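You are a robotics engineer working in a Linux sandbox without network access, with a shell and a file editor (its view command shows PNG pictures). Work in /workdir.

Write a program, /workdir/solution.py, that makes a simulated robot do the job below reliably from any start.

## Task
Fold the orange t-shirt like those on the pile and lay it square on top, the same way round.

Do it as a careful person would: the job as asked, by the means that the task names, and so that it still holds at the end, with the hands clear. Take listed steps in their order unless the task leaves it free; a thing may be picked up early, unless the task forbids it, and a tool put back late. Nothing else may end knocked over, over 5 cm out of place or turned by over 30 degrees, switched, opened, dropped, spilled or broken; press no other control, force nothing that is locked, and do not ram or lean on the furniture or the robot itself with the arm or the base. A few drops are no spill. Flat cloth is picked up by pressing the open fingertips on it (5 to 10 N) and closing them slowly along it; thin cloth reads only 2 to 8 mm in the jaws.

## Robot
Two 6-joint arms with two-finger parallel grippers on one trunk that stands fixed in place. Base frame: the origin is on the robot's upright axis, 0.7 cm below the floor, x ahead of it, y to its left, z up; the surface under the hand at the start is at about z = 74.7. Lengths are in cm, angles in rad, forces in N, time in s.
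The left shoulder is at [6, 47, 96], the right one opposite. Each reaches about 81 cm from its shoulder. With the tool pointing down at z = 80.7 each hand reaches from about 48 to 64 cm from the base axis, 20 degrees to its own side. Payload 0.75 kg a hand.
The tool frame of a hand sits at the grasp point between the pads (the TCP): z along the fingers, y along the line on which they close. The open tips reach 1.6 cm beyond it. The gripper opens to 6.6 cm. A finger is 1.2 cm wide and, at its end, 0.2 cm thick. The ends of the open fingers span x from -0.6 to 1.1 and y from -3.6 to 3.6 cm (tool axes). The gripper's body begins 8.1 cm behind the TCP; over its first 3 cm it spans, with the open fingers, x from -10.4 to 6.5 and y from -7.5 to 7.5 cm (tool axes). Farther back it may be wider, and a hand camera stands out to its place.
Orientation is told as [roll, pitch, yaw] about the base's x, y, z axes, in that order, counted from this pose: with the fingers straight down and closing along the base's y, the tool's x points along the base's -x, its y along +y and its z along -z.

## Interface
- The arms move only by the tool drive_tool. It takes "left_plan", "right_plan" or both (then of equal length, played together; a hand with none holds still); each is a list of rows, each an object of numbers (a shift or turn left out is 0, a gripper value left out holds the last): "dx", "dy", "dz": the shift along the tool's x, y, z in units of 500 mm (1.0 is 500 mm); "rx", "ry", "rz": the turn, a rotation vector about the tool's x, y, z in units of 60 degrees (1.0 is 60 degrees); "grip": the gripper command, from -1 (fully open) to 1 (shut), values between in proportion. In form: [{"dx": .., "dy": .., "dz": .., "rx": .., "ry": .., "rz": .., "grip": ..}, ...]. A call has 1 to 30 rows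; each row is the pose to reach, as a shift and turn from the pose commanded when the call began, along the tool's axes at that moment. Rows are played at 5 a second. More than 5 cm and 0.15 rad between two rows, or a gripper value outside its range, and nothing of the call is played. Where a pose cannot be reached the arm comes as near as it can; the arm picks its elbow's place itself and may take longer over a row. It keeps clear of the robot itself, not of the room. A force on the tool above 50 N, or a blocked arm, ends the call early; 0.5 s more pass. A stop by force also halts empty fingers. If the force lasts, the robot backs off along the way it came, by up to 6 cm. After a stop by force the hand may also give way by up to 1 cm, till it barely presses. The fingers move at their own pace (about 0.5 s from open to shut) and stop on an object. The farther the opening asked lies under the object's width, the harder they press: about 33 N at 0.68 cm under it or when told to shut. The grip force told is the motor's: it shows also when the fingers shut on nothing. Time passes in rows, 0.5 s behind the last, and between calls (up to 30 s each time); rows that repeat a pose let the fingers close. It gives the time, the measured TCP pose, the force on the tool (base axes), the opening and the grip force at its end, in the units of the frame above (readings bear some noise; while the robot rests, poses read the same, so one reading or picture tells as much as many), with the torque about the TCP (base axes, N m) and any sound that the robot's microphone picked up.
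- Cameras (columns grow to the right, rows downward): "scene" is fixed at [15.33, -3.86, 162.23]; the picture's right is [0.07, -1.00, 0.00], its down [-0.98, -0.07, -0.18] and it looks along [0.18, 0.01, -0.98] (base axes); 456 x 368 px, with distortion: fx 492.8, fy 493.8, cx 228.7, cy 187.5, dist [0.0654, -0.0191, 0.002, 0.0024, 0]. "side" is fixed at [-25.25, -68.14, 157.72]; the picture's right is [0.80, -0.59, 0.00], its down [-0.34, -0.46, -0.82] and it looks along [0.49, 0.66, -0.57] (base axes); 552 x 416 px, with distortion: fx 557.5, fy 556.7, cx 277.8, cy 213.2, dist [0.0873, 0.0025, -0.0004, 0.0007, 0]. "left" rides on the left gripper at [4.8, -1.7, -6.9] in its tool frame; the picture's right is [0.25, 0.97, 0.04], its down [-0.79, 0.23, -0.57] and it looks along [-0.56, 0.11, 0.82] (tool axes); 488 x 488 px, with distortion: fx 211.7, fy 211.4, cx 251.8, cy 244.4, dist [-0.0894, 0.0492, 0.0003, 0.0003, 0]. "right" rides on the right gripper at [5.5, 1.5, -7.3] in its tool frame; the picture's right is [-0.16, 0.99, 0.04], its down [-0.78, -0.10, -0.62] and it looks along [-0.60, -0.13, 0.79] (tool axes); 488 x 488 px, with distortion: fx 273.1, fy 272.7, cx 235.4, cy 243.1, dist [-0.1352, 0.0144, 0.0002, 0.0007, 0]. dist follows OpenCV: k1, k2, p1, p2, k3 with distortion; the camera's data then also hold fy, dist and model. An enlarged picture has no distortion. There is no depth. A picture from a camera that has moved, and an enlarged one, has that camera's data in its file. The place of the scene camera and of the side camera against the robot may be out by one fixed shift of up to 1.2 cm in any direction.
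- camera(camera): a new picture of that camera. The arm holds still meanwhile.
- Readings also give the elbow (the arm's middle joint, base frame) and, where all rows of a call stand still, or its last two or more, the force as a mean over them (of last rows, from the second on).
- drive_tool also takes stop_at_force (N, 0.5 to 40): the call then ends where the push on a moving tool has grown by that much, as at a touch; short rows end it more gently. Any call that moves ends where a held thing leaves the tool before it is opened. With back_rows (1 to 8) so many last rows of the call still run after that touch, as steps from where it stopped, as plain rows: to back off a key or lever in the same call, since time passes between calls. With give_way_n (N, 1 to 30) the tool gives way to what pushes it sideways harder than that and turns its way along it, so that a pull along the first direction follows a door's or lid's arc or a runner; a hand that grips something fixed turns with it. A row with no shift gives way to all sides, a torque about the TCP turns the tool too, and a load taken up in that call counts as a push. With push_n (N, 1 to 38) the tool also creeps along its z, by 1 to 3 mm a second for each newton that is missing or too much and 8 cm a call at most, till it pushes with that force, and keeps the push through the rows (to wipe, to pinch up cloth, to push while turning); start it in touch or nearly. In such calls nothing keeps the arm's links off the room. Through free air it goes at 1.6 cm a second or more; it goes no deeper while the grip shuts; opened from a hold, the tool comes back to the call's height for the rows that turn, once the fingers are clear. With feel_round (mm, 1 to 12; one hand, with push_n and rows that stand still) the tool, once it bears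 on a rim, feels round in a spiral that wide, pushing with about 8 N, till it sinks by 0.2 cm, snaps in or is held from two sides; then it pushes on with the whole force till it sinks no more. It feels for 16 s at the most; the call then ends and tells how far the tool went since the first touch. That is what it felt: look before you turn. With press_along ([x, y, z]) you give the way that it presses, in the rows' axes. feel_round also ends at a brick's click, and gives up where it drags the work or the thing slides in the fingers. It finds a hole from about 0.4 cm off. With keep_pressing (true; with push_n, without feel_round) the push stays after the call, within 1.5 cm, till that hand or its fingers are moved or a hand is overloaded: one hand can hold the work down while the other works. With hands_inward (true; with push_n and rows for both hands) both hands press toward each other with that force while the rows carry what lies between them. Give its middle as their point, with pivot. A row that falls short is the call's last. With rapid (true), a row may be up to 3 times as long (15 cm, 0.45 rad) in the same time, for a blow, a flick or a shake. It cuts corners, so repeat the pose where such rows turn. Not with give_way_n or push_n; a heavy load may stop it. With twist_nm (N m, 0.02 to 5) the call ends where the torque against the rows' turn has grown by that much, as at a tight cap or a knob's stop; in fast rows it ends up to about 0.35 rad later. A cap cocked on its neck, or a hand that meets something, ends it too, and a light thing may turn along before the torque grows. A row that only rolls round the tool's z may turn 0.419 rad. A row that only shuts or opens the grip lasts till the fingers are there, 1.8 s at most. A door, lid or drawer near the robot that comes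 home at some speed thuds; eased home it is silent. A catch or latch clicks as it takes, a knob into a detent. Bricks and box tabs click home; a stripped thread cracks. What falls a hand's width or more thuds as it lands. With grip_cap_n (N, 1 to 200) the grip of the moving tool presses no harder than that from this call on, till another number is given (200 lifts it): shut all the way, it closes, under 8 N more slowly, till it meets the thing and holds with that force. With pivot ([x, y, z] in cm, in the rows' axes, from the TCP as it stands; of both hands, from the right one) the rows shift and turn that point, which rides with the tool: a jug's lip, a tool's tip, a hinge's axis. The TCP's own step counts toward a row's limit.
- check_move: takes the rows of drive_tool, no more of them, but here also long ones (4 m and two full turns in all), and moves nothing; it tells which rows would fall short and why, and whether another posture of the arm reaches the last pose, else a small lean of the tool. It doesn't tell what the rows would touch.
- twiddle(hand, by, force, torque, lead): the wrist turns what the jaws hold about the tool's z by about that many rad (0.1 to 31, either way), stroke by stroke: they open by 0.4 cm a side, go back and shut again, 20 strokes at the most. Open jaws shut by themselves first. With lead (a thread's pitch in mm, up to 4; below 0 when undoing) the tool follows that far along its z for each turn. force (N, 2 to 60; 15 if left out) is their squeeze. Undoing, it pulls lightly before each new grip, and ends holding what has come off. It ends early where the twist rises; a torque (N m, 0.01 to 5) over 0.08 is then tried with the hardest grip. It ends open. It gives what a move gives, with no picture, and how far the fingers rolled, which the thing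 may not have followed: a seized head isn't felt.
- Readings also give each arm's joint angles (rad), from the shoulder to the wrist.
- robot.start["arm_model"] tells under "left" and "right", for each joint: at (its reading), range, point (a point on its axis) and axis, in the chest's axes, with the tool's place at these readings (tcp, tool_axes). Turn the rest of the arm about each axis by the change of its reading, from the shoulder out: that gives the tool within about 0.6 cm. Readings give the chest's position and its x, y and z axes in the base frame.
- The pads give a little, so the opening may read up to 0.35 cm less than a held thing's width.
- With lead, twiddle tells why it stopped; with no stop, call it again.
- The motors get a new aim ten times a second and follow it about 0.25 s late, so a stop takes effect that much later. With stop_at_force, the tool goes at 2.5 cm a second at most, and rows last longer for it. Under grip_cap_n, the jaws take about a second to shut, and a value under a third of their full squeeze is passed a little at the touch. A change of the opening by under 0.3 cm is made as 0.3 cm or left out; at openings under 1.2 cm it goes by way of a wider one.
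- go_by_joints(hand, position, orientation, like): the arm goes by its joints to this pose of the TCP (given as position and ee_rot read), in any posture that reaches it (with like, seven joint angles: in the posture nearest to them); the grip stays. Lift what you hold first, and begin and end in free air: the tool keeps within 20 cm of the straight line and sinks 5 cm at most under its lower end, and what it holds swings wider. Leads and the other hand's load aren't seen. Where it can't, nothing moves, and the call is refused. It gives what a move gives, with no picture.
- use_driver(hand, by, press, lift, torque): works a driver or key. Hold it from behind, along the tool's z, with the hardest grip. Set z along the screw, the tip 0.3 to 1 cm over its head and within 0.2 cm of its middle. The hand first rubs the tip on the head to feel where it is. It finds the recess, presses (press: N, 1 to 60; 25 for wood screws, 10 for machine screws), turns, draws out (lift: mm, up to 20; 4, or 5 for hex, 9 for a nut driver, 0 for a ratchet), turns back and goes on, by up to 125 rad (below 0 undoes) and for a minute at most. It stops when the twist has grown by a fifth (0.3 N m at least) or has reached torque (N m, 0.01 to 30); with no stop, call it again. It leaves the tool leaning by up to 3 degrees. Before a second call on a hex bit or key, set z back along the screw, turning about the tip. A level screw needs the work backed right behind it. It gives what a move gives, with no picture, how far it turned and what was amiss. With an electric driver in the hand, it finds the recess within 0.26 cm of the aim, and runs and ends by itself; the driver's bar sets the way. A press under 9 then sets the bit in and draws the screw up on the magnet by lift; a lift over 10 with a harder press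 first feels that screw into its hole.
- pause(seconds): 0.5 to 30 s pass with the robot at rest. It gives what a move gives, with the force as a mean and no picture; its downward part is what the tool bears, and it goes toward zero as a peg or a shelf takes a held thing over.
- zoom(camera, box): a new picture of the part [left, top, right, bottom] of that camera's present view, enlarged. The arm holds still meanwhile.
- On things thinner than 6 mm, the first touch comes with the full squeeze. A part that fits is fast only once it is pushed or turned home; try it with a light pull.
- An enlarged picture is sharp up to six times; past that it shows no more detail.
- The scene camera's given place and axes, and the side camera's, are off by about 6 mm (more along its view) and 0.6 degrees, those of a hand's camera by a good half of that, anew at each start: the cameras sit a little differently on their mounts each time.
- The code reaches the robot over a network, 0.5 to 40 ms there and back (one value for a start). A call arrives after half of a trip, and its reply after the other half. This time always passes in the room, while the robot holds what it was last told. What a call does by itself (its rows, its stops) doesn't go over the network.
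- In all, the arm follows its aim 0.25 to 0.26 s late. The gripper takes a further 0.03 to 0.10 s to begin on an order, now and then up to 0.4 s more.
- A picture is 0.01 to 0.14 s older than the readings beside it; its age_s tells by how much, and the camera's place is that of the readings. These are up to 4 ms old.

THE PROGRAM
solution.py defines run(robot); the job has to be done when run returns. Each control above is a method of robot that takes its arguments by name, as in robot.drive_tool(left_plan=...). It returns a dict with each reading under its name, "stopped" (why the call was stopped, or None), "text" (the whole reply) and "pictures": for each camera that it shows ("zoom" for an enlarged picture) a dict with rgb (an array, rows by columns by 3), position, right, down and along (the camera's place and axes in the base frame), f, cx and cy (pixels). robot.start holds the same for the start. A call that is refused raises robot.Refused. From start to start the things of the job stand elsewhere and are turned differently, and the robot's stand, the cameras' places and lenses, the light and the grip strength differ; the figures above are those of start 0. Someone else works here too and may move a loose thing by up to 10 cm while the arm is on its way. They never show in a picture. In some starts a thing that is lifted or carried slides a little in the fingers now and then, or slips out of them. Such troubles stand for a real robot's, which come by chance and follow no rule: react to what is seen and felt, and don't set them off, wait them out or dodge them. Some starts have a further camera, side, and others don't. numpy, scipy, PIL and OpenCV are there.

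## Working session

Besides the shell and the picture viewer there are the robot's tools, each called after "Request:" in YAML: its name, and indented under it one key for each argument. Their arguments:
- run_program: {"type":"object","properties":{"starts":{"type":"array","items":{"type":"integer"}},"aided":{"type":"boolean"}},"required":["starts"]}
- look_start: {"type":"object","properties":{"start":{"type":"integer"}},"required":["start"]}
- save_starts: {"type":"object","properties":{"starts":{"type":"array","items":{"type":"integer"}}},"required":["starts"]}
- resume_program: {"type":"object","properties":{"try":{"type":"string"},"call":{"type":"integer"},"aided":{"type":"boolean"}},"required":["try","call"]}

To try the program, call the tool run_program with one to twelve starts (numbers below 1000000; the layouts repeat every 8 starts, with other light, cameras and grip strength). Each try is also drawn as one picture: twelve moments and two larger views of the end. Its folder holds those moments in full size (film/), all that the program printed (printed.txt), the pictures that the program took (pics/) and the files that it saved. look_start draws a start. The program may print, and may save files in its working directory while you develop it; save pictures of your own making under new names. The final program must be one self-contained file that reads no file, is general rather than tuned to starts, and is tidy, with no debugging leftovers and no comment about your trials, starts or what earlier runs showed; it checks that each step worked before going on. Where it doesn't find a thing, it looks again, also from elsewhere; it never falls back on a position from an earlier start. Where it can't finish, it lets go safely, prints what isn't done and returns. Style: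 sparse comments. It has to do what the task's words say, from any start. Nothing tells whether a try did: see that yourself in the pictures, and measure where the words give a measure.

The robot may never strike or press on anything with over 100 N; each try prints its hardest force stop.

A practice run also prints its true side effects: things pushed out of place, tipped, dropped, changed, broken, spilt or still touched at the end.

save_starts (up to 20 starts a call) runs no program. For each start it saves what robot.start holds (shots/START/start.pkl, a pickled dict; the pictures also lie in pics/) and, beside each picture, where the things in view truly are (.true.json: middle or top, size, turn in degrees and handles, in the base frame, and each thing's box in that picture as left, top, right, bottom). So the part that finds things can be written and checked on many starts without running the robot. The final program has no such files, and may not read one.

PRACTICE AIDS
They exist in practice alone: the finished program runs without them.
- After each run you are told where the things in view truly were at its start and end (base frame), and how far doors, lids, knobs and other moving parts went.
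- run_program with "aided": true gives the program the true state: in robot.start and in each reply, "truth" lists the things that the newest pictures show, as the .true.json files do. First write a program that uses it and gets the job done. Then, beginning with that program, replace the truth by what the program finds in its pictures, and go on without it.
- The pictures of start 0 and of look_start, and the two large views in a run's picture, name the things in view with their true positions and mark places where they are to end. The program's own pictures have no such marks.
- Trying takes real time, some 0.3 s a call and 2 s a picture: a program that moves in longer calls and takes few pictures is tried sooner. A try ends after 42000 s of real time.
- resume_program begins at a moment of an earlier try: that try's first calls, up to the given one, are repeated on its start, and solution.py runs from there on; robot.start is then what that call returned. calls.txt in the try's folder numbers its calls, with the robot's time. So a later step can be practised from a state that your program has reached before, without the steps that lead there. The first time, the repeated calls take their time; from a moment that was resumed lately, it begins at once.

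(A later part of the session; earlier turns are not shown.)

```bash
cd /workdir/dev; cat motion.py shirt.py unfold.py
```

```text
import pickle  #D
import time
from itertools import permutations

import cv2
import numpy as np
from scipy import ndimage
from scipy.optimize import least_squares
from scipy.spatial.transform import Rotation as Rot

DOWN = np.diag([-1., 1., -1.])
UP = np.array([0., 0., 1.])
OPEN, SHUT = -1., 1.
HAND_LENGTH, ARM_REACH, TIP, JAWS = 20., 59.3, 1.6, 6.6
BODY = np.array([[x, side * y, z] for x, y in ((-10.4, 2.5), (6.5, 2.5), (-2, 7.5), (2, 7.5)) for side in (1, -1) for z in (-8.1, -11.1)])
FLANKS = np.array([[6.5, 0, -8.1], [-10.4, 0, -8.1], [0, 7.5, -8.1], [0, -7.5, -8.1]])
ROBOT_FRONT = 18.4
LOG = open('log.txt', 'w'); TRACK = []; T0 = time.time()  #D
def log(*a): print(*a, file=LOG, flush=True)  #D
np.set_printoptions(precision=2, suppress=True, linewidth=200)  #D


def unit(v):
    v = np.asarray(v, float)
    return v / max(np.linalg.norm(v), 1e-9)


def distance(a, b):
    return np.linalg.norm(np.subtract(a, b), axis=-1)


def heading(v):
    return np.arctan2(v[1], v[0])


def wrap(a, period=2 * np.pi):
    return (a + period / 2) % period - period / 2


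def turn(vector):
    return Rot.from_rotvec(vector).as_matrix()


def at(xy, z):
    return np.array([xy[0], xy[1], z], float)


def upright(yaw, tilt=0):
    """The fingers down, closing across the heading yaw, and tilted towards that heading."""
    return turn(yaw * UP) @ turn([0, -tilt, 0]) @ DOWN


def opening(gap):
    return 1 - 2 * gap / JAWS


def between(a, b, step, angle):
    """Evenly spaced rows that lead from row a to row b."""
    spins = {h: Rot.from_matrix(b[h][1] @ a[h][1].T).as_rotvec() for h in a}
    count = int(np.ceil(max(max(1, distance(a[h][0], b[h][0]) / step, np.linalg.norm(spins[h]) / angle) for h in a)))
    return [{h: (a[h][0] + t * (b[h][0] - a[h][0]), turn(t * spins[h]) @ a[h][1], a[h][2] + t * (b[h][2] - a[h][2])) for h in a}
            for t in np.arange(1, count + 1) / count]


class Hand:
    def __init__(self, name, start):
        self.name = name
        self.side = 1 if name == 'left' else -1
        self.shoulder = np.array(start['chest position']) + start['arm_model'][name]['point'][1]
        self.grip = OPEN
        self.read(start)
        self.pos, self.rot = self.seen_pos, self.seen_rot
        self.adrift = True

    def read(self, reply):
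        self.seen_pos = np.array(reply[self.name + '_position'], float)
        self.seen_rot = Rot.from_euler('xyz', reply[self.name + '_ee_rot']).as_matrix() @ DOWN
        self.gap = reply[self.name + '_finger_gap']
        self.roll = self.side * reply[self.name + '_joint angles'][-1]
        self.force = np.array(reply[self.name + '_contact_force'], float)

    @property
    def yaw(self):
        return heading(self.rot[:, 1]) - np.pi / 2

    @property
    def lag(self):
        return self.pos - self.seen_pos

    @property
    def fingertips(self):
        return self.seen_pos + TIP * self.seen_rot[:, 2]

    @property
    def lower_tip(self):
        return self.fingertips - np.copysign(self.gap / 2 + .3, self.seen_rot[2, 1]) * self.seen_rot[:, 1]

    @property
    def unrolled(self):
        """The present orientation, with the wrist's last joint turned back from near its end."""
        return self.rot @ turn((self.roll - np.clip(self.roll, -.8, .8)) * UP)

    def order(self, pos, rot, grip):
        shift = self.rot.T @ (pos - self.pos) / 50
        spin = Rot.from_matrix(self.rot.T @ rot).as_rotvec() / (np.pi / 3)
        return dict(zip(('dx', 'dy', 'dz', 'rx', 'ry', 'rz', 'grip'), map(float, [*shift, *spin, np.clip(grip, OPEN, SHUT)])))

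    def outward(self, pos):
        return heading(np.asarray(pos)[:2] - self.shoulder[:2])

    def stretch(self, pos, rot):
        """Distance of the wrist from the shoulder; more where the shoulder or the wrist would bend too far."""
        wrist = pos - HAND_LENGTH * rot[..., 2] - self.shoulder
        length, flat = np.linalg.norm(wrist, axis=-1), np.linalg.norm(wrist[..., :2], axis=-1)
        rise, elbow = np.arcsin(wrist[..., 2] / length), np.arccos(np.minimum(length / 60, 1))
        lean = np.sum(wrist[..., :2] * rot[..., :2, 2], axis=-1) / flat
        bend = np.arccos(np.clip(lean * np.cos(rise - elbow) + rot[..., 2, 2] * np.sin(rise - elbow), -1, 1))
        return np.maximum(length, ARM_REACH + 10 * np.maximum(.13 - rise - elbow, bend - 2.12))

    def reaching(self, pos, rot, slack=0, beyond=0):
        """rot, leaned away from the shoulder as far as is needed to reach pos."""
        if self.stretch(pos - beyond * rot[:, 2], rot) <= ARM_REACH + slack:
            return rot
        a = self.outward(pos)
        options = Rot.from_rotvec(np.outer(np.arange(0, 2, .02), [np.sin(a), -np.cos(a), 0])).as_matrix() @ rot
        return options[np.argmin(np.maximum(self.stretch(pos - beyond * options[..., 2], options), ARM_REACH))]

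    def touching(self, spot, rot):
        """The pose that brings the fingertips to spot."""
        rot = self.reaching(spot, rot, beyond=TIP)
        return spot - TIP * rot[:, 2], rot

    def first_to_reach(self, spots, rots):
        """The first orientation in which the fingertips get to these spots, with the hand clear of the robot's front."""
        def fits(pos, rot):
            return self.stretch(pos, rot) <= ARM_REACH - .5 and pos[0] + (FLANKS @ rot[0]).min() > ROBOT_FRONT
        return next((rot for rot in rots if all(fits(spot - TIP * rot[:, 2], rot) for spot in spots)), None)

    def pinching(self, spots, way, lean):
        """Orientation that sets both fingertips down there, closing along that way as nearly as reach allows and leaning along it."""
        out = self.outward(spots[0])
        off = wrap(heading(way) + np.pi / 2 - out, np.pi)
        rots = (upright(out + share * off, sign * tilt) for share in (1, .8, .6, .4, .2, 0, -.4, -.8)
                for tilt in np.arange(0, .4 if share > .5 else .66, .03) for sign in (1, -1))
        return self.first_to_reach(spots, (turn(np.copysign(lean, rot[:2, 1] @ way) * np.cross(rot[:, 1], UP)) @ rot for rot in rots))


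class Rig:
    def __init__(self, robot):
        self.robot = robot
        self.hands = self.left, self.right = Hand('left', robot.start), Hand('right', robot.start)
        self.last = robot.start
        self.floor = -np.inf

    def note(self, reply):
        self.last = reply
        for hand in self.hands:
            hand.read(reply)

    def kept_clear(self, pos, rot, grip):
        """The row, moved off the table and off the robot's front."""
        half = JAWS * (1 - grip) / 4 + .3
        tips = np.array([[0, half, TIP], [0, -half, TIP]])
        lowest = pos[2] + min((tips @ rot[2]).min(), (BODY @ rot[2]).min() - 1.5)
        return pos + np.maximum(0, [ROBOT_FRONT - pos[0] - (FLANKS @ rot[0]).min(), 0, self.floor - lowest]), rot, grip

    def play(self, rows, **options):
        """Drive through rows that give (pos, rot, grip) for each hand; False if the robot stopped on the way."""
        for first in range(0, len(rows), 30):
            part = rows[first:first + 30]
            plans = {hand.name + '_plan': [hand.order(*row[hand]) for row in part] for hand in part[0]}
            t = time.time()  #D
            self.note(self.robot.drive_tool(**plans, **options))
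            stopped = self.last['stopped'] or 'out of reach' in self.last['text']
            for hand, end in part[-1].items():
                hand.pos, hand.rot, hand.grip = end
                if stopped:
                    hand.pos, hand.rot, hand.adrift = hand.seen_pos, hand.seen_rot, True
                log('  %s t%.1f (%.0fs) cmd %s err %s F %s gap %.2f %s' % (hand.name[0], self.last['clock'], time.time() - t, hand.pos.round(1), -hand.lag.round(1), hand.force, hand.gap, options or ''))  #D
            TRACK.extend((h.name, [r[h] for r in part], self.last.get(h.name + '_joint angles'), h.seen_pos, h.seen_rot, h.force, dict(options), stopped) for h in part[0])  #D
            extra = [l for l in self.last['text'].split('\n') if l and not l.startswith(('left_', 'right_', 'clock', 'chest', 'left joints', 'right joints')) and 'stops so far' not in l]  #D
            if extra or self.last['stopped']: log('  !', self.last['stopped'], extra)  #D
            if stopped:
                return False
        return True

    def move(self, routes, step=4.4, rest=0, **options):
        """routes: for each hand a list of (pos, rot[, grip]), None for as before; legs of both hands run in step."""
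        rows = [{hand: (hand.pos, hand.rot, hand.grip) for hand in routes}]
        pace = 2.2 if options.get('rapid') else 1
        for leg in zip(*routes.values()):
            goals = {}
            for hand, goal in zip(routes, leg):
                pos, rot, grip = (old if new is None else np.asarray(new, float) for old, new in zip(rows[-1][hand], (*goal, None)))
                goals[hand] = pos, hand.reaching(pos, rot), grip
            for row in between(rows[-1], goals, step, .135 * pace):
                row = {h: self.kept_clear(pos, h.reaching(pos, rot, .3), grip) for h, (pos, rot, grip) in row.items()}
                rows += between(rows[-1], row, 4.9 * pace, .148 * pace)
        return self.play(rows[1:] + rows[-1:] * rest, **options)

    def steer(self, goals, rounds=2, **options):
        """Bring hands to (pos, rot), making up for the give of the joints."""
        for _ in range(rounds):
            self.move({h: [(pos + h.lag, rot)] for h, (pos, rot) in goals.items()}, **options)
            if all(distance(h.seen_pos, pos) < .4 for h, (pos, _) in goals.items()):
                break

    def settle(self, hand):
        """Make the commanded pose known again after a stop or a push."""
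        if hand.adrift:
            angles = Rot.from_matrix(hand.rot @ DOWN.T).as_euler('xyz')
            try:
                self.note(self.robot.go_by_joints(hand=hand.name, position=hand.pos.tolist(), orientation=angles.tolist()))
                hand.adrift = False
            except self.robot.Refused:
                hand.pos, hand.rot = hand.seen_pos, hand.seen_rot
# Half of the flat shirt: along (from the neck towards the collar's side) and across.
NECK, SHOULDER, ARMPIT, HEM, HEM_MIDDLE = np.array([[0, 5.3], [-4.8, 14.7], [-19.8, 17], [-46.6, 16.5], [-46.6, 0]])
HALF = np.array([[-1.5, 0], [0, 5.3], [-4.8, 14.7], [-14, 26.3], [-21, 21], [-19.8, 17], [-46.6, 16.5], [-46.6, 0]])  #D
ROOM = np.array([[0, 27], [-22, 27], [-22, 17], HEM])


class Pose:
    """Where the shirt lies: its neck, and the heading from the hem to the neck."""

    def __init__(self, x, y, angle):
        self.origin, self.angle, self.axes = np.array([x, y]), wrap(angle), frame(angle)

    def world(self, points):
        return self.origin + np.asarray(points) @ self.axes

    def local(self, points):
        return (np.asarray(points) - self.origin) @ self.axes.T

    def shifted(self, ahead, aside=0, spin=0):
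        return Pose(*self.world([ahead, aside]), self.angle + spin)

    def arc(self, goal, spin):
        """Poses on the arc that leads to a point while turning by spin, its heading in their frame, and its curvature."""
        course, length = heading(goal - self.origin) - spin / 2, distance(goal, self.origin) / np.sinc(spin / 2 / np.pi)
        poses = [Pose(*self.origin + t * length * np.sinc(t * spin / 2 / np.pi) * frame(course + t * spin / 2)[0], self.angle + t * spin)
                 for t in np.linspace(0, 1, int(max(length / 1.5, abs(spin) / .11)) + 2)]
        return poses, course - self.angle, spin / max(length, .1)


def along(corners, side=1):
    """Points one centimetre apart on a run of the half outline, each with its outward normal."""
    rows = []
    for a, b in zip(corners, corners[1:]):
        count = max(1, int(round(distance(a, b))))
        rows += [[a + (b - a) * (i + .5) / count, unit(b - a)[::-1] * [1, -1]] for i in range(count)]
    return np.array(rows) * [1, side]


def misfit(sight, pose, marks):
    """Distance of each mark from the outline, the more where the outline faces another way."""
    points, normals = pose.world(marks[:, 0]), marks[:, 1] @ pose.axes
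    facing = (sample(sight.depth, points - normals) - sample(sight.depth, points + normals)) / 2
    return np.hypot(sample(sight.depth, points), 2 * (1 - facing))


def refine(sight, pose, marks):
    x = [*pose.origin, pose.angle]
    for noise in (2, .8):
        x = least_squares(lambda x: sample(sight.depth, Pose(*x).world(marks[:, 0])), x, loss='cauchy', f_scale=noise,
                          x_scale=[1, 1, .04], diff_step=1e-3, max_nfev=30).x
    return Pose(*x)


class Side:
    """One side of the shirt, from its hem corner to its cuff; sign is that of its across values."""

    def __init__(self, sign, cuff, hem):
        self.sign, self.cuff, self.hem = sign, cuff, hem


def find_sides(sight):
    """Stretches of the outline that run straight from a corner to an armpit and on round a sleeve."""
    ring = ndimage.gaussian_filter1d(outline(sight.mask), 2, axis=0, mode='wrap')
    sides = []
    for tip in sight.tips():
        for way in (1, -1):
            run = np.roll(ring, -np.argmin(distance(ring, tip)), 0)[::way]
            lengths = np.cumsum(distance(run, np.roll(run, 1, 0)))
            run = np.column_stack([np.interp(np.arange(0, 60, .5), lengths, values) for values in run.T])
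            seam = run[10:36]
            axis = np.linalg.svd(seam - seam.mean(0))[2][0]
            axes = frame(heading(axis * np.sign(axis @ (seam[-1] - seam[0]))))
            sign = -np.sign(np.sum(sample(sight.depth, seam + axes[1]) - sample(sight.depth, seam - axes[1])))
            corner = seam.mean(0) + axes[0] * ((tip - seam.mean(0)) @ axes[0])
            pose = Pose(*(corner - HEM * [1, sign] @ axes), heading(axes[0]))
            a, c = (pose.local(run) * [1, sign]).T
            top = 44 + np.argmax((c + .25 * a)[44:105])
            armpit = np.argmax(c[42:74] - c[32:64] > 3) + 32
            straight = np.ptp(c[10:36]) < 1.5 and -5 < c[0] - HEM[1] < 2.5
            sleeve = c[armpit + 10] - c[armpit] > 3 and top - armpit < 44 and 21 < c[top] < 33 and -28 < a[top] < -7
            if straight and sleeve and all(distance(run[top], s.cuff) > 4 or s.sign != sign for s in sides):
                sides.append(Side(sign, run[top], tip))
    return sides


class Body:
    """A shirt whose hem and side seams lie flat; lists hold its left and its right part, seen from the hem."""

    def __init__(self, sight, pose, marks):
        self.pose = pose
        ring = outline(sight.mask)
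        a, c = pose.local(ring).T
        self.hems = [ring[np.argmax(s * c - a - 99 * (a > -36))] for s in (1, -1)]
        self.cuffs = [ring[np.argmax(s * c + .25 * a - 99 * (a < -28))] for s in (1, -1)]
        self.spans = abs(pose.local(self.cuffs)[:, 1])
        shoulders = np.concatenate([along([NECK, SHOULDER], s) for s in (1, -1)])
        self.lacking = -sample(sight.depth, pose.world(shoulders[:, 0])).reshape(2, -1).mean(1)
        tops = sight.ends_at(pose, np.outer((1, -1), (4, 5, 6, 12, 13, 14)).ravel(), -24)[:, 0].reshape(2, 2, 3).mean(2)
        self.slopes = tops[:, 0] - tops[:, 1]
        self.surplus = area(sight.mask & ~morph(polygon(pose.world([*ROOM, *ROOM[::-1] * [1, -1]])), cv2.MORPH_DILATE, 2))
        self.fit = np.mean(misfit(sight, pose, marks) < 1.8) - self.surplus / 200


def find_body(sight):
    """The flat body between two corners that lie a hem's width apart, or None."""
    marks = np.concatenate([along([ARMPIT - [6, 0], HEM, HEM_MIDDLE], s) for s in (1, -1)])
    bodies = []
    for left, right in permutations(sight.tips(), 2):
        if 26 < distance(left, right) < 39:
            angle = heading(left - right) - np.pi / 2
            bodies.append(Body(sight, refine(sight, Pose(*(left + right) / 2 - HEM[0] * frame(angle)[0], angle), marks), marks))
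    return max((body for body in bodies if body.fit > .55), key=lambda body: body.fit, default=None)
HANG = 55
HEM_SPAN = 28
APART = np.array([.5, -.5])


class Spreader(Bench):
    """Getting the shirt to lie open and face down, its hem towards the robot."""

    def grip_at(self, sight, tip):
        way = sight.inward(tip, 5)
        return tip + BITE * way, way

    def spare(self, hand, sight, tip):
        """How well the hand gets to a tip; negative if it cannot pinch there, or has kept missing there."""
        spot, way = self.grip_at(sight, tip)
        hopeless = (depth_inside(self.table, spot) < 1.5 or depth_inside(self.pile.corners(), [spot, spot - 5 * way]).max() > -4.5
                    or sum(distance(spot, miss) < 3.5 for miss in self.misses) > 2)
        return -1 if hopeless or self.pinch_rot(hand, spot, way) is None else 71 - distance(spot, hand.shoulder[:2])

    def trail(self, hand, sight, tip):
        """Lift the shirt by one tip and lower it halfway, so that its lowest tip lies free; gives the way it went."""
        self.pinch({hand: self.grip_at(sight, tip)}, gap=5.6)
        start, way = np.array([max(self.near_edge(0) + 16, 40), -4 * hand.side]), np.array([0, hand.side])
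        rot = upright(hand.outward(start))
        self.carry(*({hand: pose} for pose in (
            (hand.pos + 22 * UP, upright(hand.yaw)), (at(start, self.z + HANG + 6), rot), (None, None),
            (at(start, self.z + HANG - 1), rot), (at(start + 25 * way, self.z + HANG - 24), rot))))
        return way

    def drop(self, hand, way):
        self.carry({hand: (at(hand.pos[:2] + (10 if hand is self.left else 2) * way, self.z + 9), None)})
        self.let_go([hand], JAWS)
        self.lead = -way

    def pair(self, xs, ys, heights):
        """Poses of both hands with their fingertips at these places over the table."""
        places = np.broadcast_arrays(xs, ys, heights)
        return {h: (np.array([x, y, self.z + TIP + height]), upright(h.turned)) for h, x, y, height in zip(self.hands, *places)}

    def line_of_hands(self):
        return wrap(heading(self.left.pos - self.right.pos) - np.pi / 2)

    def wheel(self, centre, span, height, angle=0):
        """Raise both hands and turn the line between them, till it runs across that heading."""
        a, b = (h.pos[:2] for h in self.hands)
        first, last = np.array([*(a + b) / 2, distance(a, b), self.line_of_hands()]), np.array([*centre, span, angle])
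        stages = [{}, {}, {}, {}]
        for hand in self.hands:
            shares = np.array([0, .3, .65, 1])
            spots = [p[:2] + hand.side * p[2] / 2 * frame(p[3])[1] for p in first + np.outer(shares, last - first)]
            rolls = np.interp(shares, (0, 1), [wrap(hand.yaw - hand.outward(spots[0])), wrap(hand.turned - hand.outward(spots[-1]))])
            for stage, spot, roll, level in zip(stages, spots, rolls, (14, .72 * height, height, height)):
                stage[hand] = at(spot, max(hand.pos[2], self.z + TIP + level)), upright(hand.outward(spot) + roll)
        self.carry(*stages)

    def lay_taut(self):
        """Stretch the held shirt between the hands and lay it down towards the robot."""
        for hand in self.hands:
            hand.turned = np.clip(wrap(hand.yaw - self.line_of_hands() + hand.side * .6), -1.1, 1.1) - hand.side * .6
        self.wheel((57, 0), 38, 42)
        for span in np.arange(42, 58, 3):
            self.carry(self.pair(57, span * APART, 42))
            reached = distance(self.left.seen_pos, self.right.seen_pos)
            log('span %.1f reached %.1f' % (span, reached))  #D
            if span - reached > 2.6:
                break
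        self.peek('taut')  #D
        ys, near = (reached - 1) * APART, max(self.near_edge(-25, 25) + 4, 28.5)
        self.carry(*(self.pair(x, ys, height) for x, height in ((70, 39), (58, 27), (near + 6, 6), (near + 1, 3), (near, 1.8))), rapid=True)
        self.let_go(self.hands)
        self.lead = np.array([1, 0])

    def spread(self, hand, sight, tip):
        """Hold the shirt by this tip and by the one that then hangs lowest, and lay it down taut."""
        other = self.right if hand is self.left else self.left
        self.park([other])
        way = self.trail(hand, sight, tip)
        sight = self.glance('trail')
        tip = min(sight.tips(), key=lambda p: p @ way) if sight.area else None
        if tip is None or self.spare(other, sight, tip) < 0 or distance(tip, hand.pos[:2]) < 14:
            return self.drop(hand, way)
        self.pinch({other: self.grip_at(sight, tip)}, gap=5.6)
        self.lay_taut()

    def take_tips(self, sight, tips):
        """Pinch the first tip with the left hand and the second with the right; False if they cannot."""
        ahead, abreast = unit(tips[0] - tips[1])
        if abreast < -.25 or min(self.spare(h, sight, tip) for h, tip in zip(self.hands, tips)) < 0:
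            return False
        grips = {h: self.grip_at(sight, tip) for h, tip in zip(self.hands, tips)}
        if abreast < .35:
            near = self.right if ahead > 0 else self.left
            self.pinch({near: grips.pop(near)}, gap=5.2)
            self.carry({near: (near.pos + [1, 8 * near.side, 5], None)})
        self.pinch(grips, gap=5.2)
        return True

    def lay_by_hem(self):
        """Hang the shirt from its hem corners, swing it out and lay it down towards the robot."""
        for hand in self.hands:
            hand.turned = np.copysign(np.pi / 2, wrap(hand.yaw - self.line_of_hands()))
        x = self.hem_line + 2.8
        self.wheel((54, 0), HEM_SPAN + 1.5, 52)
        self.peek('hung')  #D
        path = (54, 52), (54, 52), *[(69.5, 49.5)] * 2, (57.5, 32.5), (x + 5, 6.5), (x + 1, 3.5)
        self.carry(*(self.pair(x, (HEM_SPAN + .03 * height) * APART, height) for x, height in path), step=5.3, rapid=True)
        self.rig.steer(self.pair(x, HEM_SPAN * APART, 1.5), step=2)

    def change_hands(self):
        """Set the hem down along the line between the arms, and let each hand take the other's corner."""
        xs = np.array([54, max(self.near_edge(-3, 20) + 5, 30)])
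        for hand, x in zip(self.hands, xs):
            out = hand.outward((x, -2))
            hand.turned = out + np.clip(np.copysign(np.pi / 2, wrap(hand.yaw - self.line_of_hands())) - np.pi / 2 - out, -2.4, 2.4)
        self.wheel((xs.mean(), 19), np.ptp(xs), 46, -np.pi / 2)
        self.carry(self.pair(xs, 22, 21), self.pair(xs, 3, 5), self.pair(xs, -2, 1.8))
        self.let_go(self.hands)
        sight = self.look('across')
        tips = [min(sight.tips(), key=lambda tip: distance(tip, (x, -5))) for x in (xs[1] - 3, xs[0] + 3)]
        expect(distance(*tips) > 20 and self.take_tips(sight, tips), 'the hem corners do not lie free')

    def open_out(self, face_up):
        """With the hem corners in hand, lay the shirt flat on its front."""
        if not face_up:
            self.lay_by_hem()
        if face_up or self.glance('face').face_up:
            self.change_hands()
            self.lay_by_hem()
        self.rig.move({h: [(None, None, opening(2.5)), (h.pos + [-1.5, 3.5 * h.side, .5], None)] for h in self.hands}, step=1.2)
        self.let_go(self.hands)
        self.lead = np.array([1, 0])

    def loosen(self, sight, sides):
        """One step towards two known corners that the hands can take."""
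        def nearer(tip):
            return max(self.hands, key=lambda h: self.spare(h, sight, tip) + .01 * h.side * tip[1])

        def handy(tips):
            return [tip for tip in tips if self.spare(nearer(tip), sight, tip) > 0]
        cuffs, tips = handy(side.cuff for side in sides), handy(sight.tips()) or handy(outline(sight.mask)[::4 * SCALE])
        expect(tips, 'the shirt lies out of reach', Failed)
        if self.lead is None and not cuffs:
            hand = self.left if self.spare(self.left, sight, tips[0]) > 3 else nearer(tips[0])
            return self.drop(hand, self.trail(hand, sight, tips[0]))
        tip = cuffs[0] if cuffs else max(tips[:5], key=lambda t: t @ self.lead)
        self.spread(nearer(tip), sight, tip)
```

```bash
cd /workdir/dev; cat vision.py scene.py; cat lays.py rebuild.py final.py
```

```text
SCALE = 5
X_MAX, X_MIN, Y_MAX, Y_MIN = 88, 12, 64, -72
GRID = np.stack(np.meshgrid(X_MAX - np.arange((X_MAX - X_MIN) * SCALE) / SCALE,
                            Y_MAX - np.arange((Y_MAX - Y_MIN) * SCALE) / SCALE, indexing='ij'), -1).astype('f4')


def to_world(pixels):
    return np.array([X_MAX, Y_MAX]) - np.asarray(pixels, float)[..., ::-1] / SCALE


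def to_pixels(xy):
    return ((np.array([X_MAX, Y_MAX]) - np.asarray(xy, float)) * SCALE)[..., ::-1]


def sample(image, xy):
    p = to_pixels(xy)
    return ndimage.map_coordinates(image, [np.atleast_1d(p[..., 1]), np.atleast_1d(p[..., 0])], order=1, mode='nearest')


def disc(radius):
    size = 2 * int(round(radius * SCALE)) + 1
    return cv2.getStructuringElement(cv2.MORPH_ELLIPSE, (size, size))


def morph(mask, operation, radius):
    return cv2.morphologyEx(mask.astype('u1'), operation, disc(radius)) > 0


def blur(image, cm):
    return cv2.GaussianBlur(image.astype('f4'), (0, 0), cm * SCALE)


def polygon(points):
    image = np.zeros(GRID.shape[:2], 'u1')
    cv2.fillPoly(image, [np.round(to_pixels(points) * 16).astype('i4')], 1, shift=4)
    return image > 0


def blobs(mask, least):
    labels, count = ndimage.label(mask)
    sizes = np.bincount(labels.ravel(), minlength=count + 1)
    return [labels == i for i in np.argsort(-sizes) if i and sizes[i] >= least * SCALE ** 2]


def area(mask):
    return mask.sum() / SCALE ** 2


def outline(mask):
    contour = max(cv2.findContours(mask.astype('u1'), cv2.RETR_EXTERNAL, cv2.CHAIN_APPROX_NONE)[0], key=len)
    return to_world(contour[:, 0])


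def project(tile, rays):
    depth = np.maximum(rays @ np.float32(tile['along']), 1e-3)
    return [np.float32(rays @ np.float32(tile[axis]) / depth * tile['f'] + tile[centre])
            for axis, centre in (('right', 'cx'), ('down', 'cy'))]


class View:
    """Enlarged pictures from one camera place, with the correction of that place."""

    def __init__(self, tiles, tool=None):
        self.tiles, self.tool = tiles, tool
        self.origin = np.array(tiles[0]['position'], float)
        self.pivot = self.origin if tool is None else tool[0]
        self.spread = np.repeat([.012, .9] if tool is None else [.07, .4], 3)
        self.error = np.zeros(6)

    def place(self, error=None):
        error = self.error if error is None else error
        spin = turn(error[:3])
        return self.pivot + spin @ (self.origin - self.pivot) + error[3:], spin

    def ground(self, rays, z, error=None):
        centre, spin = self.place(error)
        rays = rays @ spin.T
        return centre[:2] + rays[:, :2] * (z - centre[2]) / rays[:, 2:]

    def rays(self, xy, z, error=None):
        centre, spin = self.place(error)
        return (np.column_stack([xy, np.full(len(xy), z)]) - centre) @ spin

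    def flat(self, z):
        """The picture laid onto the level z, and where it shows that level."""
        rays = self.rays(GRID.reshape(-1, 2), z).astype('f4')
        free = np.ones(len(rays), bool)
        if self.tool is not None:
            pos, rot = self.tool
            fingers = np.cross(rot[:, 1], pos + rot @ [1.5, 0, TIP + .2] - self.origin)
            free = rays @ fingers * (rot[:, 0] @ fingers) > 0
        total, weight = np.zeros((*GRID.shape[:2], 3), 'f4'), np.zeros(GRID.shape[:2], 'f4')
        for tile in self.tiles:
            u, v = project(tile, rays.reshape(total.shape))
            rows, columns = tile['rgb'].shape[:2]
            inside = np.clip(np.minimum(np.minimum(u, columns - 1 - u), np.minimum(v, rows - 1 - v)) - 1, 0, 30)
            rgb = cv2.remap(cv2.GaussianBlur(tile['rgb'], (0, 0), .6), u, v, cv2.INTER_LINEAR).astype('f4')
            inside *= free.reshape(weight.shape) & (rgb.max(2) > 2)
            shared = (inside > 0) & (weight > 0)
            if shared.sum() > 200:
                rgb *= total[shared].sum(0) / (rgb[shared] * weight[shared, None]).sum(0)
            total += rgb * inside[..., None]
            weight += inside
        return total / np.maximum(weight, 1e-6)[..., None], weight > 0

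    def find_grain(self, z):
        rgb, seen = self.flat(z)
        seen = seen & (rgb.max(2) > 40)
        red = chroma(rgb)[..., 0]
        bare = morph(seen & (abs(red - np.median(red[seen])) < .17), cv2.MORPH_ERODE, .8)

        def mean(image, cm):
            return blur(image * bare, cm) / (blur(bare, cm) + 1e-4)
        grey = np.log(rgb.mean(2) + 4)
        grain = (mean(grey, .16) - mean(grey, .8)) * bare
        self.grain, self.bare, self.rgb = grain / np.sqrt(mean(grain ** 2, 2.4) + 1e-5), bare, rgb

    def classify(self, z, table):
        """Which parts of the level z show cloth, the print's green, or bare table."""
        self.rgb, seen = self.flat(z)
        self.seen = seen = morph(seen, cv2.MORPH_ERODE, .4)
        tint, light = chroma(self.rgb), self.rgb.max(2)
        lit = seen & table & (light > 40)
        if area(lit) < 50:
            self.cloth = self.green = self.print = self.clear = lit & False
            return
        wood = lit & (tint[..., 0] < np.percentile(tint[lit, 0], 25) + .12)
        self.green = lit & (tint[..., 0] < min(np.median(tint[wood, 0]) - .15, .02)) & (tint[..., 1] > .35)
        tint -= np.median(tint[wood], 0)
        red = lit & (tint[..., 0] > .25)
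        orange = np.median(tint[red], 0) if area(red) > 30 else np.array([.4, .4])
        weights = orange * [1, .25]
        share = tint @ (weights / (weights @ orange))
        cloth = morph(seen & (share > .55) & (tint[..., 0] > .12), cv2.MORPH_OPEN, .2)
        self.green = morph(morph(self.green, cv2.MORPH_CLOSE, .6), cv2.MORPH_OPEN, .4) & morph(cloth, cv2.MORPH_DILATE, 5)
        self.cloth = ndimage.binary_fill_holes(morph(cloth | self.green, cv2.MORPH_CLOSE, .3))
        self.print = morph(self.cloth & ~cloth, cv2.MORPH_OPEN, 1)
        self.clear = seen & ~self.cloth & (abs(share) < .55) & (light > .35 * np.median(light[wood]))

    def weave(self, patch, levels):
        """The cloth's fine pattern as it would look on a patch of each level; zero where the view does not show it."""
        greys = [np.log(tile['rgb'][..., :2].sum(2, dtype='f4') + 8) for tile in self.tiles]
        coarse = .3 * self.tiles[0]['f'] / distance(self.origin, at(patch.mean((0, 1)), levels[0]))
        patterns = [cv2.GaussianBlur(grey, (0, 0), .8) - cv2.GaussianBlur(grey, (0, 0), coarse) for grey in greys]
        for z in levels:
            rays, image = np.float32(self.rays(patch.reshape(-1, 2), z)).reshape(*patch.shape[:2], 3), 0
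            for tile, pattern in zip(self.tiles, patterns):
                part = cv2.remap(pattern, *project(tile, rays), cv2.INTER_LINEAR)
                image = np.where(part != 0, part, image)
            yield image / np.sqrt(cv2.GaussianBlur(image ** 2, (0, 0), 2.4) + 1e-6)

    def features(self):
        image = np.clip(128 + 45 * self.grain, 0, 255).astype('u1')
        points, looks = cv2.SIFT_create(contrastThreshold=.02, edgeThreshold=30).detectAndCompute(image, self.bare.astype('u1'))
        return to_world(np.reshape([p.pt for p in points], (-1, 2)) - .25), looks


def match_features(a, b):
    """Rough pairs of table points, found however far the views are off."""
    (spots_a, looks_a), (spots_b, looks_b) = a, b
    if min(len(spots_a), len(spots_b)) < 10:
        return np.zeros((0, 2, 2))
    pairs = np.reshape([(spots_a[m.queryIdx], spots_b[m.trainIdx]) for m, n in cv2.BFMatcher().knnMatch(looks_a, looks_b, k=2)
                        if m.distance < .85 * n.distance], (-1, 2, 2))
    pairs = pairs[np.linalg.norm(pairs[:, 0] - pairs[:, 1], axis=1) < 16]
    if len(pairs) < 12:
        return pairs[:0]
    good = cv2.findHomography(pairs[:, 0], pairs[:, 1], cv2.RANSAC, .45)[1]
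    return pairs[good[:, 0] > 0] if good is not None and good.sum() >= 12 else pairs[:0]


def match_patches(a, b, reach):
    """Exact pairs of table points in two views that agree to within reach."""
    h, w, r = 12, 20, int(reach * SCALE)
    shared = cv2.blur((a.bare & b.bare).astype('f4'), (2 * w + 1, 2 * h + 1))
    pairs = []
    for row in range(h + r, shared.shape[0] - h - r, 16):
        for column in range(w + r, shared.shape[1] - w - r, 24):
            if shared[row, column] < .9:
                continue
            score = cv2.matchTemplate(b.grain[row - h - r:row + h + r + 1, column - w - r:column + w + r + 1],
                                      a.grain[row - h:row + h + 1, column - w:column + w + 1], cv2.TM_CCOEFF_NORMED)
            _, best, _, (u, v) = cv2.minMaxLoc(score)
            if best < .65 or not (0 < u < 2 * r and 0 < v < 2 * r):
                continue
            n = score[v - 1:v + 2, u - 1:u + 2]
            mixed = (n[2, 2] + n[0, 0] - n[0, 2] - n[2, 0]) / 4
            bend = np.array([[n[1, 0] + n[1, 2] - 2 * best, mixed], [mixed, n[0, 1] + n[2, 1] - 2 * best]])
            if np.linalg.det(bend) > 1e-5:
                fine = np.linalg.solve(bend, [(n[1, 0] - n[1, 2]) / 2, (n[0, 1] - n[2, 1]) / 2])
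                pairs.append(to_world([[column, row], np.array([column + u - r, row + v - r]) + fine]))
    return np.reshape(pairs, (-1, 2, 2))


def adjust(free, links, z, z_spread, noise):
    """Correct the free views' places and the table's height so that paired points coincide."""
    links = [(a, b, a.rays(pairs[:, 0], z), b.rays(pairs[:, 1], z)) for a, b, pairs in links if len(pairs) >= 3]
    if not links:
        return z

    def residuals(x):
        errors = {v: x[6 * i:6 * i + 6] for i, v in enumerate(free)}
        gaps = []
        for a, b, rays_a, rays_b in links:
            rays = b.rays(a.ground(rays_a, x[-1], errors.get(a)), x[-1], errors.get(b))
            gaps.append((rays * rays_b[:, 2:] / rays[:, 2:] - rays_b)[:, :2])
        gaps = np.concatenate(gaps) / [noise, 3 * noise]
        gaps /= np.sqrt(1 + soft * np.sum(gaps ** 2, axis=1, keepdims=True) ** power)
        return np.concatenate([gaps.ravel(), *[errors[v] / v.spread for v in free], [(x[-1] - z) / z_spread]])
    x = np.concatenate([*[v.error for v in free], [z]])
    for soft, power in ((1, .5), (.25, .9)):
        x = least_squares(residuals, x, x_scale='jac', max_nfev=20, ftol=1e-4).x
    for i, v in enumerate(free):
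        v.error = x[6 * i:6 * i + 6]
    return x[-1]


def register(free, known, z, z_spread, rough=True):
    """Bring views into line with each other and with known ones; gives the table's height and the matched points."""
    couples = [(a, b) for i, a in enumerate(free) for b in known + free[:i]]
    for view in free:
        view.find_grain(z)
    if rough:
        found = {view: view.features() for view in known + free}
        adjust(free, [(a, b, match_features(found[a], found[b])) for a, b in couples], z, z_spread, .2)
    for reach, noise in ((2.5, .1), (1.2, .05)):
        for view in free:
            view.find_grain(z)
        links = [(a, b, match_patches(a, b, reach)) for a, b in couples]
        z = adjust(free, links, z, z_spread, noise)
    for view in free:
        view.find_grain(z)
    return z, links
PRINT_OFFSET, PRINT_RADIUS, PRINT_TO_COLLAR = 3.6, 4.5, 12
PATCH = np.moveaxis(np.mgrid[15:-15:-1 / 8, 15:-15:-1 / 8], 0, -1)


def chroma(rgb):
    logs = np.log(blur(rgb, .15) + 4)
    return logs[..., :2] - logs[..., 1:]


def frame(angle):
    return np.array([[np.cos(angle), np.sin(angle)], [-np.sin(angle), np.cos(angle)]])


def middle(mask):
    return GRID[mask].mean(0).astype(float)


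def hull(points):
    return cv2.convexHull(np.float32(points))[:, 0].astype(float)


def depth_inside(corners, points):
    """How far points lie inside a convex polygon (negative: outside)."""
    edges = np.roll(corners, -1, 0) - corners
    normals = edges[:, ::-1] * [-1, 1] / np.linalg.norm(edges, axis=1, keepdims=True)
    normals *= np.sign(np.sum(normals * (corners.mean(0) - corners), axis=1, keepdims=True))
    return (np.asarray(points) @ normals.T - np.sum(normals * corners, axis=1)).min(-1)


def find_table(views, spots):
    """Corners of the table: its grain is alike in all views only as far as its top goes."""
    agree, weight = np.zeros((2, *GRID.shape[:2]), 'f4')
    for i, a in enumerate(views):
        for b in views[:i]:
            agree += a.grain * b.grain
            weight += (a.grain ** 2 + b.grain ** 2) / 2 * (a.bare & b.bare)
    inner = polygon(hull(spots))
    slopes = np.concatenate([np.stack(np.gradient(v.grain), -1)[inner & v.bare] for v in views])
    axes = frame(wrap(heading(np.linalg.eigh(slopes.T @ slopes)[1][:, 1]), np.pi / 2))
    local, held = GRID @ axes.T, spots @ axes.T
    low, high = np.percentile(held, [8, 92], axis=0)
    steps = sum(np.linalg.norm(np.gradient(blur(np.log(v.rgb + 4), .3), axis=(0, 1)), axis=(0, 3))
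                * morph(v.rgb.max(2) > 0, cv2.MORPH_ERODE, 1.2) for v in views)
    limits = np.zeros((2, 2))
    for k in (0, 1):
        band = (local[..., 1 - k] > low[1 - k]) & (local[..., 1 - k] < high[1 - k])
        for j, (sign, begin) in enumerate(((-1, low[k]), (1, high[k]))):
            bins = np.floor(2 * sign * (local[..., k] - begin)).astype(int) + 8
            use = band & (bins >= 0)
            a, w, step = (np.convolve(np.bincount(bins[use], v[use], 400), np.ones(3), 'same') for v in (agree, weight, steps))
            end = 8 + np.argmax(((a < .3 * w) | (w < 20))[8:])
            limits[j, k] = begin + sign * (end - 15.5 + np.argmax(step[end - 8:end + 8])) / 2
    return np.array([[limits[i, 0], limits[j, 1]] for i, j in ((0, 0), (1, 0), (1, 1), (0, 1))]) @ axes


class Block:
    """A stack of folded cloth as an upright box; angle is the heading of its collar end."""

    def __init__(self, centre, angle, length, width, height, guessed=False):
        self.centre, self.angle = np.array(centre, float), angle
        self.length, self.width, self.height = length, width, height
        self.axes, self.guessed = frame(angle), guessed

    @property
    def pose(self):
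        return Pose(*self.centre, self.angle)

    def moved(self, pose, guessed=True):
        return Block(pose.origin, pose.angle, self.length, self.width, self.height, guessed)

    def corners(self, margin=0):
        half = np.array([self.length, self.width]) / 2 + margin
        return self.centre + np.array([[1, 1], [-1, 1], [-1, -1], [1, -1]]) * half @ self.axes

    def shadow(self, view, z, margin=0):
        """The part of the table that the block hides from a view."""
        eye, corners = view.place()[0], self.corners(margin)
        return hull([*corners, *(eye[:2] + (corners - eye[:2]) * (eye[2] - z) / (eye[2] - z - self.height - margin))])


def rim(view, mask):
    """Points where mask borders on bare table in a view."""
    edge = morph(mask, cv2.MORPH_DILATE, .2) & ~mask
    return GRID[edge & view.clear][::2].astype(float)


def fit_block(views, z, guess, spread, reach=3.5):
    """The block whose outline suits all views best, and the share of the outline that lies on it."""
    start = np.array([*guess.centre, guess.angle, guess.length, guess.width, guess.height])
    x = start
    for reach, noise in ((reach, 1.), (2., .3)):
        rims = []
        for view in views:
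            points = rim(view, view.cloth)
            points = points[depth_inside(Block(x[:2], *x[2:]).shadow(view, z), points) > -reach]
            rims.append(points[depth_inside(hull([*points, x[:2]]), points) < 3 * noise] if len(points) > 10 else points)

        def gaps(x):
            block = Block(x[:2], *x[2:])
            return np.concatenate([depth_inside(block.shadow(v, z), points) + .1 for v, points in zip(views, rims)])

        def residuals(x):
            g = gaps(x) / noise
            return np.concatenate([.3 * g / (1 + g ** 2) ** .4, (x - start) / spread])
        x = least_squares(residuals, x, diff_step=1e-3, x_scale=[1, 1, .1, 1, 1, 1], max_nfev=25).x
    g = gaps(x)
    return Block(x[:2], *x[2:]), np.sum(abs(g) < .7) / (len(g) + 20)


def limes(view, z, height):
    """Middles of the whole, round green prints that a view shows, taken to lie at height."""
    eye, found = view.place()[0], []
    shrink = (eye[2] - z - height) / (eye[2] - z)
    for blob in blobs(view.print, 35):
        radius = cv2.minEnclosingCircle(np.float32(outline(blob)))[1]
        if area(blob) > .72 * np.pi * radius ** 2 and view.cloth[morph(blob, cv2.MORPH_DILATE, .4)].all():
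            found.append(eye[:2] + (middle(blob) - eye[:2]) * shrink)
    return found


def lettering_turn(view, centre, angle):
    """How far the lettering under the round print is turned from running across that heading; NaN if it does not show."""
    red, line = np.where(view.seen, chroma(view.rgb)[..., 0], np.nan), np.outer(np.arange(-6, 6.1, .2), [0, 1])

    def contrast(spin, behind):
        plain, lettered = (sample(red, centre + (line - [back, 0]) @ frame(angle + spin)) for back in (behind - .5, behind + .4))
        return np.nansum(np.clip(plain - lettered, -.15, .15))
    spins = np.arange(-.6, .61, .02)
    scores = ndimage.gaussian_filter1d([max(contrast(spin, behind) for behind in np.arange(4.8, 6.5, .2)) for spin in spins], 2)
    return spins[np.argmax(scores)] if scores.max() > 5.5 else np.nan


def find_print(view, pile):
    """Middle and turn of the print in the pile's frame, also where the picture's border cuts it; NaN if too little shows."""
    marks = morph(view.print, cv2.MORPH_CLOSE, 1) & polygon(pile.corners(1))
    core = GRID.reshape(-1, 2)[np.argmax(ndimage.distance_transform_edt(marks))]
    for blob in blobs(morph(marks, cv2.MORPH_OPEN, 1.8) & (distance(GRID, core) < PRINT_RADIUS + 1), 18):
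        ring = outline(polygon(hull(outline(blob))))
        ring = ring[sample(morph(view.seen, cv2.MORPH_ERODE, 1) * 1., ring) > .5]
        centre = least_squares(lambda centre: distance(ring, centre) - PRINT_RADIUS, middle(blob)).x
        return *pile.pose.local(centre), lettering_turn(view, centre, pile.angle)
    return np.nan, np.nan, np.nan


def find_block(views, z, like, near=None):
    """A folded shirt of about the size `like`, found by its print; None if no view shows one."""
    inside = np.any([v.cloth for v in views], 0) & ~np.any([v.clear for v in views], 0)
    spots, best = [], (None, .4)
    for lime in (found for view in views for found in limes(view, z, like.height)):
        if any(distance(lime, s) < 3 for s in spots) or (near is not None and distance(lime, near) > 18):
            continue
        spots.append(lime)

        def placed(angle):
            return Block(lime + PRINT_OFFSET * frame(angle)[0], angle, like.length, like.width, like.height)

        def cover(block):
            return 2 * inside[polygon(block.corners())].mean() - inside[polygon(block.corners(2))].mean()
        block = fit_block(views, z, max(map(placed, np.arange(0, 2 * np.pi, .1)), key=cover), [5, 5, .5, 2, 2, 1])[0]
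        angle = block.angle + np.pi / 2 * np.round(wrap(heading(block.centre - lime) - block.angle) / (np.pi / 2))
        guess = Block(block.centre, wrap(angle), like.length, like.width, like.height)
        block, quality = fit_block(views, z, guess, [5, 5, .5, 1, 1, .5])
        if quality > best[1]:
            best = block, quality
    return best[0]


def follow_block(views, z, pile):
    """Where the pile stands with the shirt on it, given about where it should."""
    inside = np.any([v.cloth for v in views], 0) & ~np.any([v.clear for v in views], 0) & polygon(pile.corners(10))
    guesses = [Block(centre, pile.angle + spin, pile.length, pile.width, pile.height + 2.5)
               for centre in (pile.centre, middle(inside | polygon(pile.corners(-9)))) for spin in (0, -.4, .4)]
    block, quality = max((fit_block(views, z, guess, [5, 5, .5, .5, .5, .7]) for guess in guesses), key=lambda fit: fit[1])
    log('follow', quality, block.length, block.width, block.height)  #D
    return pile.moved(block.pose, False) if quality > .3 else None


def relief(views, z, pose):
    """Heights over the table on the patch round a pose: those at which the views agree best."""
    heights, scores = np.arange(0, 15, .15), []
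    for images in map(np.array, zip(*(view.weave(pose.world(PATCH), z + heights) for view in views))):
        count = np.count_nonzero(images, axis=0)
        scores.append(cv2.GaussianBlur((images.sum(0) ** 2 - (images ** 2).sum(0)) / np.maximum(count * (count - 1), 2), (0, 0), 4.5))
    return ndimage.median_filter(heights[np.argmax(scores, 0)], 11)


class Sight:
    """What one round of views shows of the shirt."""

    def __init__(self, views, z, table, pile=None):
        self.views = views
        free = [v.seen & ~polygon(pile.shadow(v, z, .8)) if pile else v.seen for v in views]
        cloth = np.any([v.cloth & f for v, f in zip(views, free)], 0) & ~np.any([v.clear for v in views], 0)
        cloth &= morph(table, cv2.MORPH_DILATE, 6)
        parts = [b for b in blobs(morph(morph(cloth, cv2.MORPH_OPEN, .3), cv2.MORPH_CLOSE, 1), 15) if area(b & table) > 15]
        self.mask = ndimage.binary_fill_holes(parts[0]) if parts else cloth & False
        self.face_up = max(area((v.green | v.print) & f & self.mask) for v, f in zip(views, free)) > 15
        self.area = area(self.mask)
        self.depth = blur(ndimage.distance_transform_edt(self.mask) - ndimage.distance_transform_edt(~self.mask), .3) / SCALE

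    def inward(self, xy, radius):
        """Direction into the cloth at a point of its outline."""
        return unit(middle((distance(GRID, xy) < radius) & self.mask) - xy)

    def tips(self):
        """Corners of the outline, the sharpest first."""
        points = outline(self.mask)
        filled = sample(cv2.filter2D(self.mask.astype('f4'), -1, disc(3) / disc(3).sum()), points)
        rank = np.argsort(np.argsort(filled))
        peaks = np.flatnonzero(rank == ndimage.minimum_filter1d(rank, 6 * SCALE, mode='wrap'))
        return points[peaks[np.argsort(rank[peaks])][:13]]

    def edge(self, start, way):
        """The last point of the cloth on a ray that starts inside it."""
        points = start + np.outer(np.arange(0, 40, .1), way)
        return points[np.argmax(sample(self.depth, points) < 0)]

    def sides_at(self, pose, places):
        """For each place along the shirt, how far the cloth goes across: to the near side and to the far side."""
        return np.array([[pose.local(self.edge(pose.world([a, 0]), s * pose.axes[1]))[1] for s in (1, -1)] for a in places])

    def ends_at(self, pose, places, start):
        """For each place across the shirt, how far the cloth goes along: to the collar's end and to the other."""
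        return np.array([[pose.local(self.edge(pose.world([start, c]), s * pose.axes[0]))[0] for s in (1, -1)] for c in places])
import sys; A=sys.argv[1:]; sys.argv=['x']
exec(open('/workdir/dev/last.py').read().split("if __name")[0])
exec(open('/workdir/dev/stack.py').read().split('class Stacker')[0])
# lays.py RUN px start:flat,strip,packet,lain,top,last ...
px=int(A[1]); cols=[]
for a in A[2:]:
    k,ns=a.split(':'); ns=[int(n) for n in ns.split(',')]
    get=lambda n: pickle.load(open(glob.glob(f'/workdir/runs/{A[0]}_start{k}/look{n:02d}_*.pkl')[0],'rb'))
    d=get(ns[2]); V=load_views(d); top=polygon(d['table'])
    for v in V: v.classify(d['z'],top)
    pile=find_block(V,d['z'],FOLDED); ims=[]
    for j,n in enumerate(ns):
        d=get(n); mk=np.unpackbits(d['mask']).reshape(GRID.shape[:2])>0
        if j<2: im=best(d,np.array([52,0]),56,px,.5)
        elif j==2: im=best(d,np.array([pile.centre[0]+1,21]),32,px,1)
        elif len(d['views'])>7: im=best(d,d['pile']['centre'],32,px,7,d['pile']['angle'])
        else:
            im=best(d,pile.centre,32,px,7,pile.angle); uv=lambda l: tuple(int(x) for x in ((16-np.array(l)[::-1])/32*px))
            cv2.rectangle(im,uv([pile.length/2,pile.width/2]),uv([-pile.length/2,-pile.width/2]),(255,255,255),1)
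        cv2.putText(im,f'{k} {n}',(2,12),0,.45,(255,255,255),1); ims.append(im)
    cols.append(np.vstack(ims))
cv2.imwrite('/workdir/m.png',np.hstack(cols))
# rebuild.py RUN [starts]: look pkls from the pictures of a run without debug output
import sys,json; A=sys.argv[1:]
exec(open('/workdir/dev/off.py').read())
TOP={0:79.6,1:79.7,2:78.6,3:78.9,4:78.9,5:78.7,6:78.2,7:78.1}
import re
Z={}
for f in glob.glob('/workdir/runs/05[56]_*/log.txt'):
    Z.setdefault(int(f.split('start')[1][:3])%8,[]).append(float(re.search(r'table z ([\d.]+)',open(f).read()).group(1)))
for D in sorted(glob.glob(f'/workdir/runs/{A[0]}_*')):
    k=int(D.split('start')[1])
    if A[1:] and str(k) not in A[1:]: continue
    eye=json.load(open(D+'/pics/000_scene.json'))['position']
    fs=sorted(glob.glob(D+'/pics/*_zoom.json'),key=lambda f:int(f.split('/')[-1].split('_')[0])); looks=[]; i=0
    while i+1<len(fs):
        if distance(json.load(open(fs[i]))['position'],eye)<.5: looks.append([fs[i:i+4]]); i+=4
        else: looks[-1].append(fs[i:i+2]); i+=2
    slots=[(s,h) for s in STATIONS for h in (1,-1)]+[(s,-1) for s in PILE_STATIONS]+[(s,h) for s in SEARCH_STATIONS for h in (1,-1)]
    known=None; pile=None; tags=[]
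    for n,L in enumerate(looks):
        V=[]
        for j,files in enumerate(L):
            tiles=[{**json.load(open(f)),'rgb':cv2.imread(f[:-4]+'png')[...,::-1].copy()} for f in files]
            tool=None
            if j:
                (x,y,z_,t),h=slots[j-1]; R=upright(0,t); tool=(np.array(tiles[0]['position'])-R@([4.8,-1.7,-6.9] if h>0 else [5.5,1.5,-7.3]),R)
            V.append(View(tiles,tool))
        if known is None:
            known=V; z,links=register(V,[],74.7,2); table=find_table(V,np.concatenate([p[:,0] for _,_,p in links])); top=polygon(table); z=np.mean(Z[k%8]); register(V,[],z,.1,rough=False)
        for v,kv in zip(V,known): v.error=kv.error
        for v in V: v.classify(z,top)
        if len(V)>7: pile=find_block(V,z,FOLDED) or pile
        s=Sight(V,z,top,pile)
        tag=('lain' if abs(pile.centre[1]+16)<3.5 and pile.centre[0]<46 else 'glance') if len(V)==1 else 'top' if s.area<150 and len(V)==7 else 'pushed' if s.area<150 else 'packet' if s.area<560 and s.area>.85*cv2.contourArea(cv2.boxPoints(cv2.minAreaRect(np.float32(outline(s.mask))))) else 'open'
        tags.append(f'{n}{tag[:2]}')
        pack=[([{q:(cv2.imencode('.jpg',w,[cv2.IMWRITE_JPEG_QUALITY,96])[1] if q=='rgb' else w) for q,w in tile.items()} for tile in v.tiles],v.tool,v.error) for v in V]
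        pickle.dump(dict(views=pack,z=z,table=table,pile=pile.__dict__,truth=[],mask=np.packbits(s.mask),call=int(L[0][0].split('/')[-1].split('_')[0])),open(D+'/look%02d_%s.pkl'%(n,tag),'wb'))
        W=[v.seen*(1/(1+(distance(GRID,v.origin[:2])/(v.origin[2]-z)*3)**2))**4*(v.rgb.max(2)>40) for v in V]
        im=(sum(v.rgb*w[...,None] for v,w in zip(V,W))/np.maximum(sum(W),1e-12)[...,None]).clip(0,255).astype('u1'); cv2.imwrite(D+'/look%02d_%s.jpg'%(n,tag),im[...,::-1])
    print(k,*tags,flush=True)
import re
HEAD='''"""Fold the orange t-shirt like those on the pile and lay it square on top.

The shirt is spread face down, its sides are folded in and its hem is folded up to the collar. The pile is slid to where
both hands reach it, the folded shirt is turned over onto it, and the pile is pushed back to its place. Every step is
checked by sight or by the jaws; after a setback the shirt is spread again. Lengths are in cm, angles in rad.
"""
'''
parts=[]
for f in 'motion vision scene shirt job unfold fold stack main'.split():
    s=''.join(l for l in open(f'/workdir/dev/{f}.py') if not l.rstrip().endswith('#D'))
    parts.append(s.strip('\n'))
s=HEAD+'\n\n\n'.join(parts)+'\n'
s=re.sub(r"(self\.(?:look|glance))\((?:'\w+'|tag)(?:, )?",r'\1(',s)
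s=re.sub(r"(def (?:look|glance|interpret)\(self(?:, views)?), tag",r'\1',s)
s=re.sub(r"(self\.interpret\(views), (?:'\w+'|tag)",r'\1',s)
s=re.sub(r'\n{3,}(?=    )','\n\n',s)
open('/workdir/solution.py','w').write(s)
```

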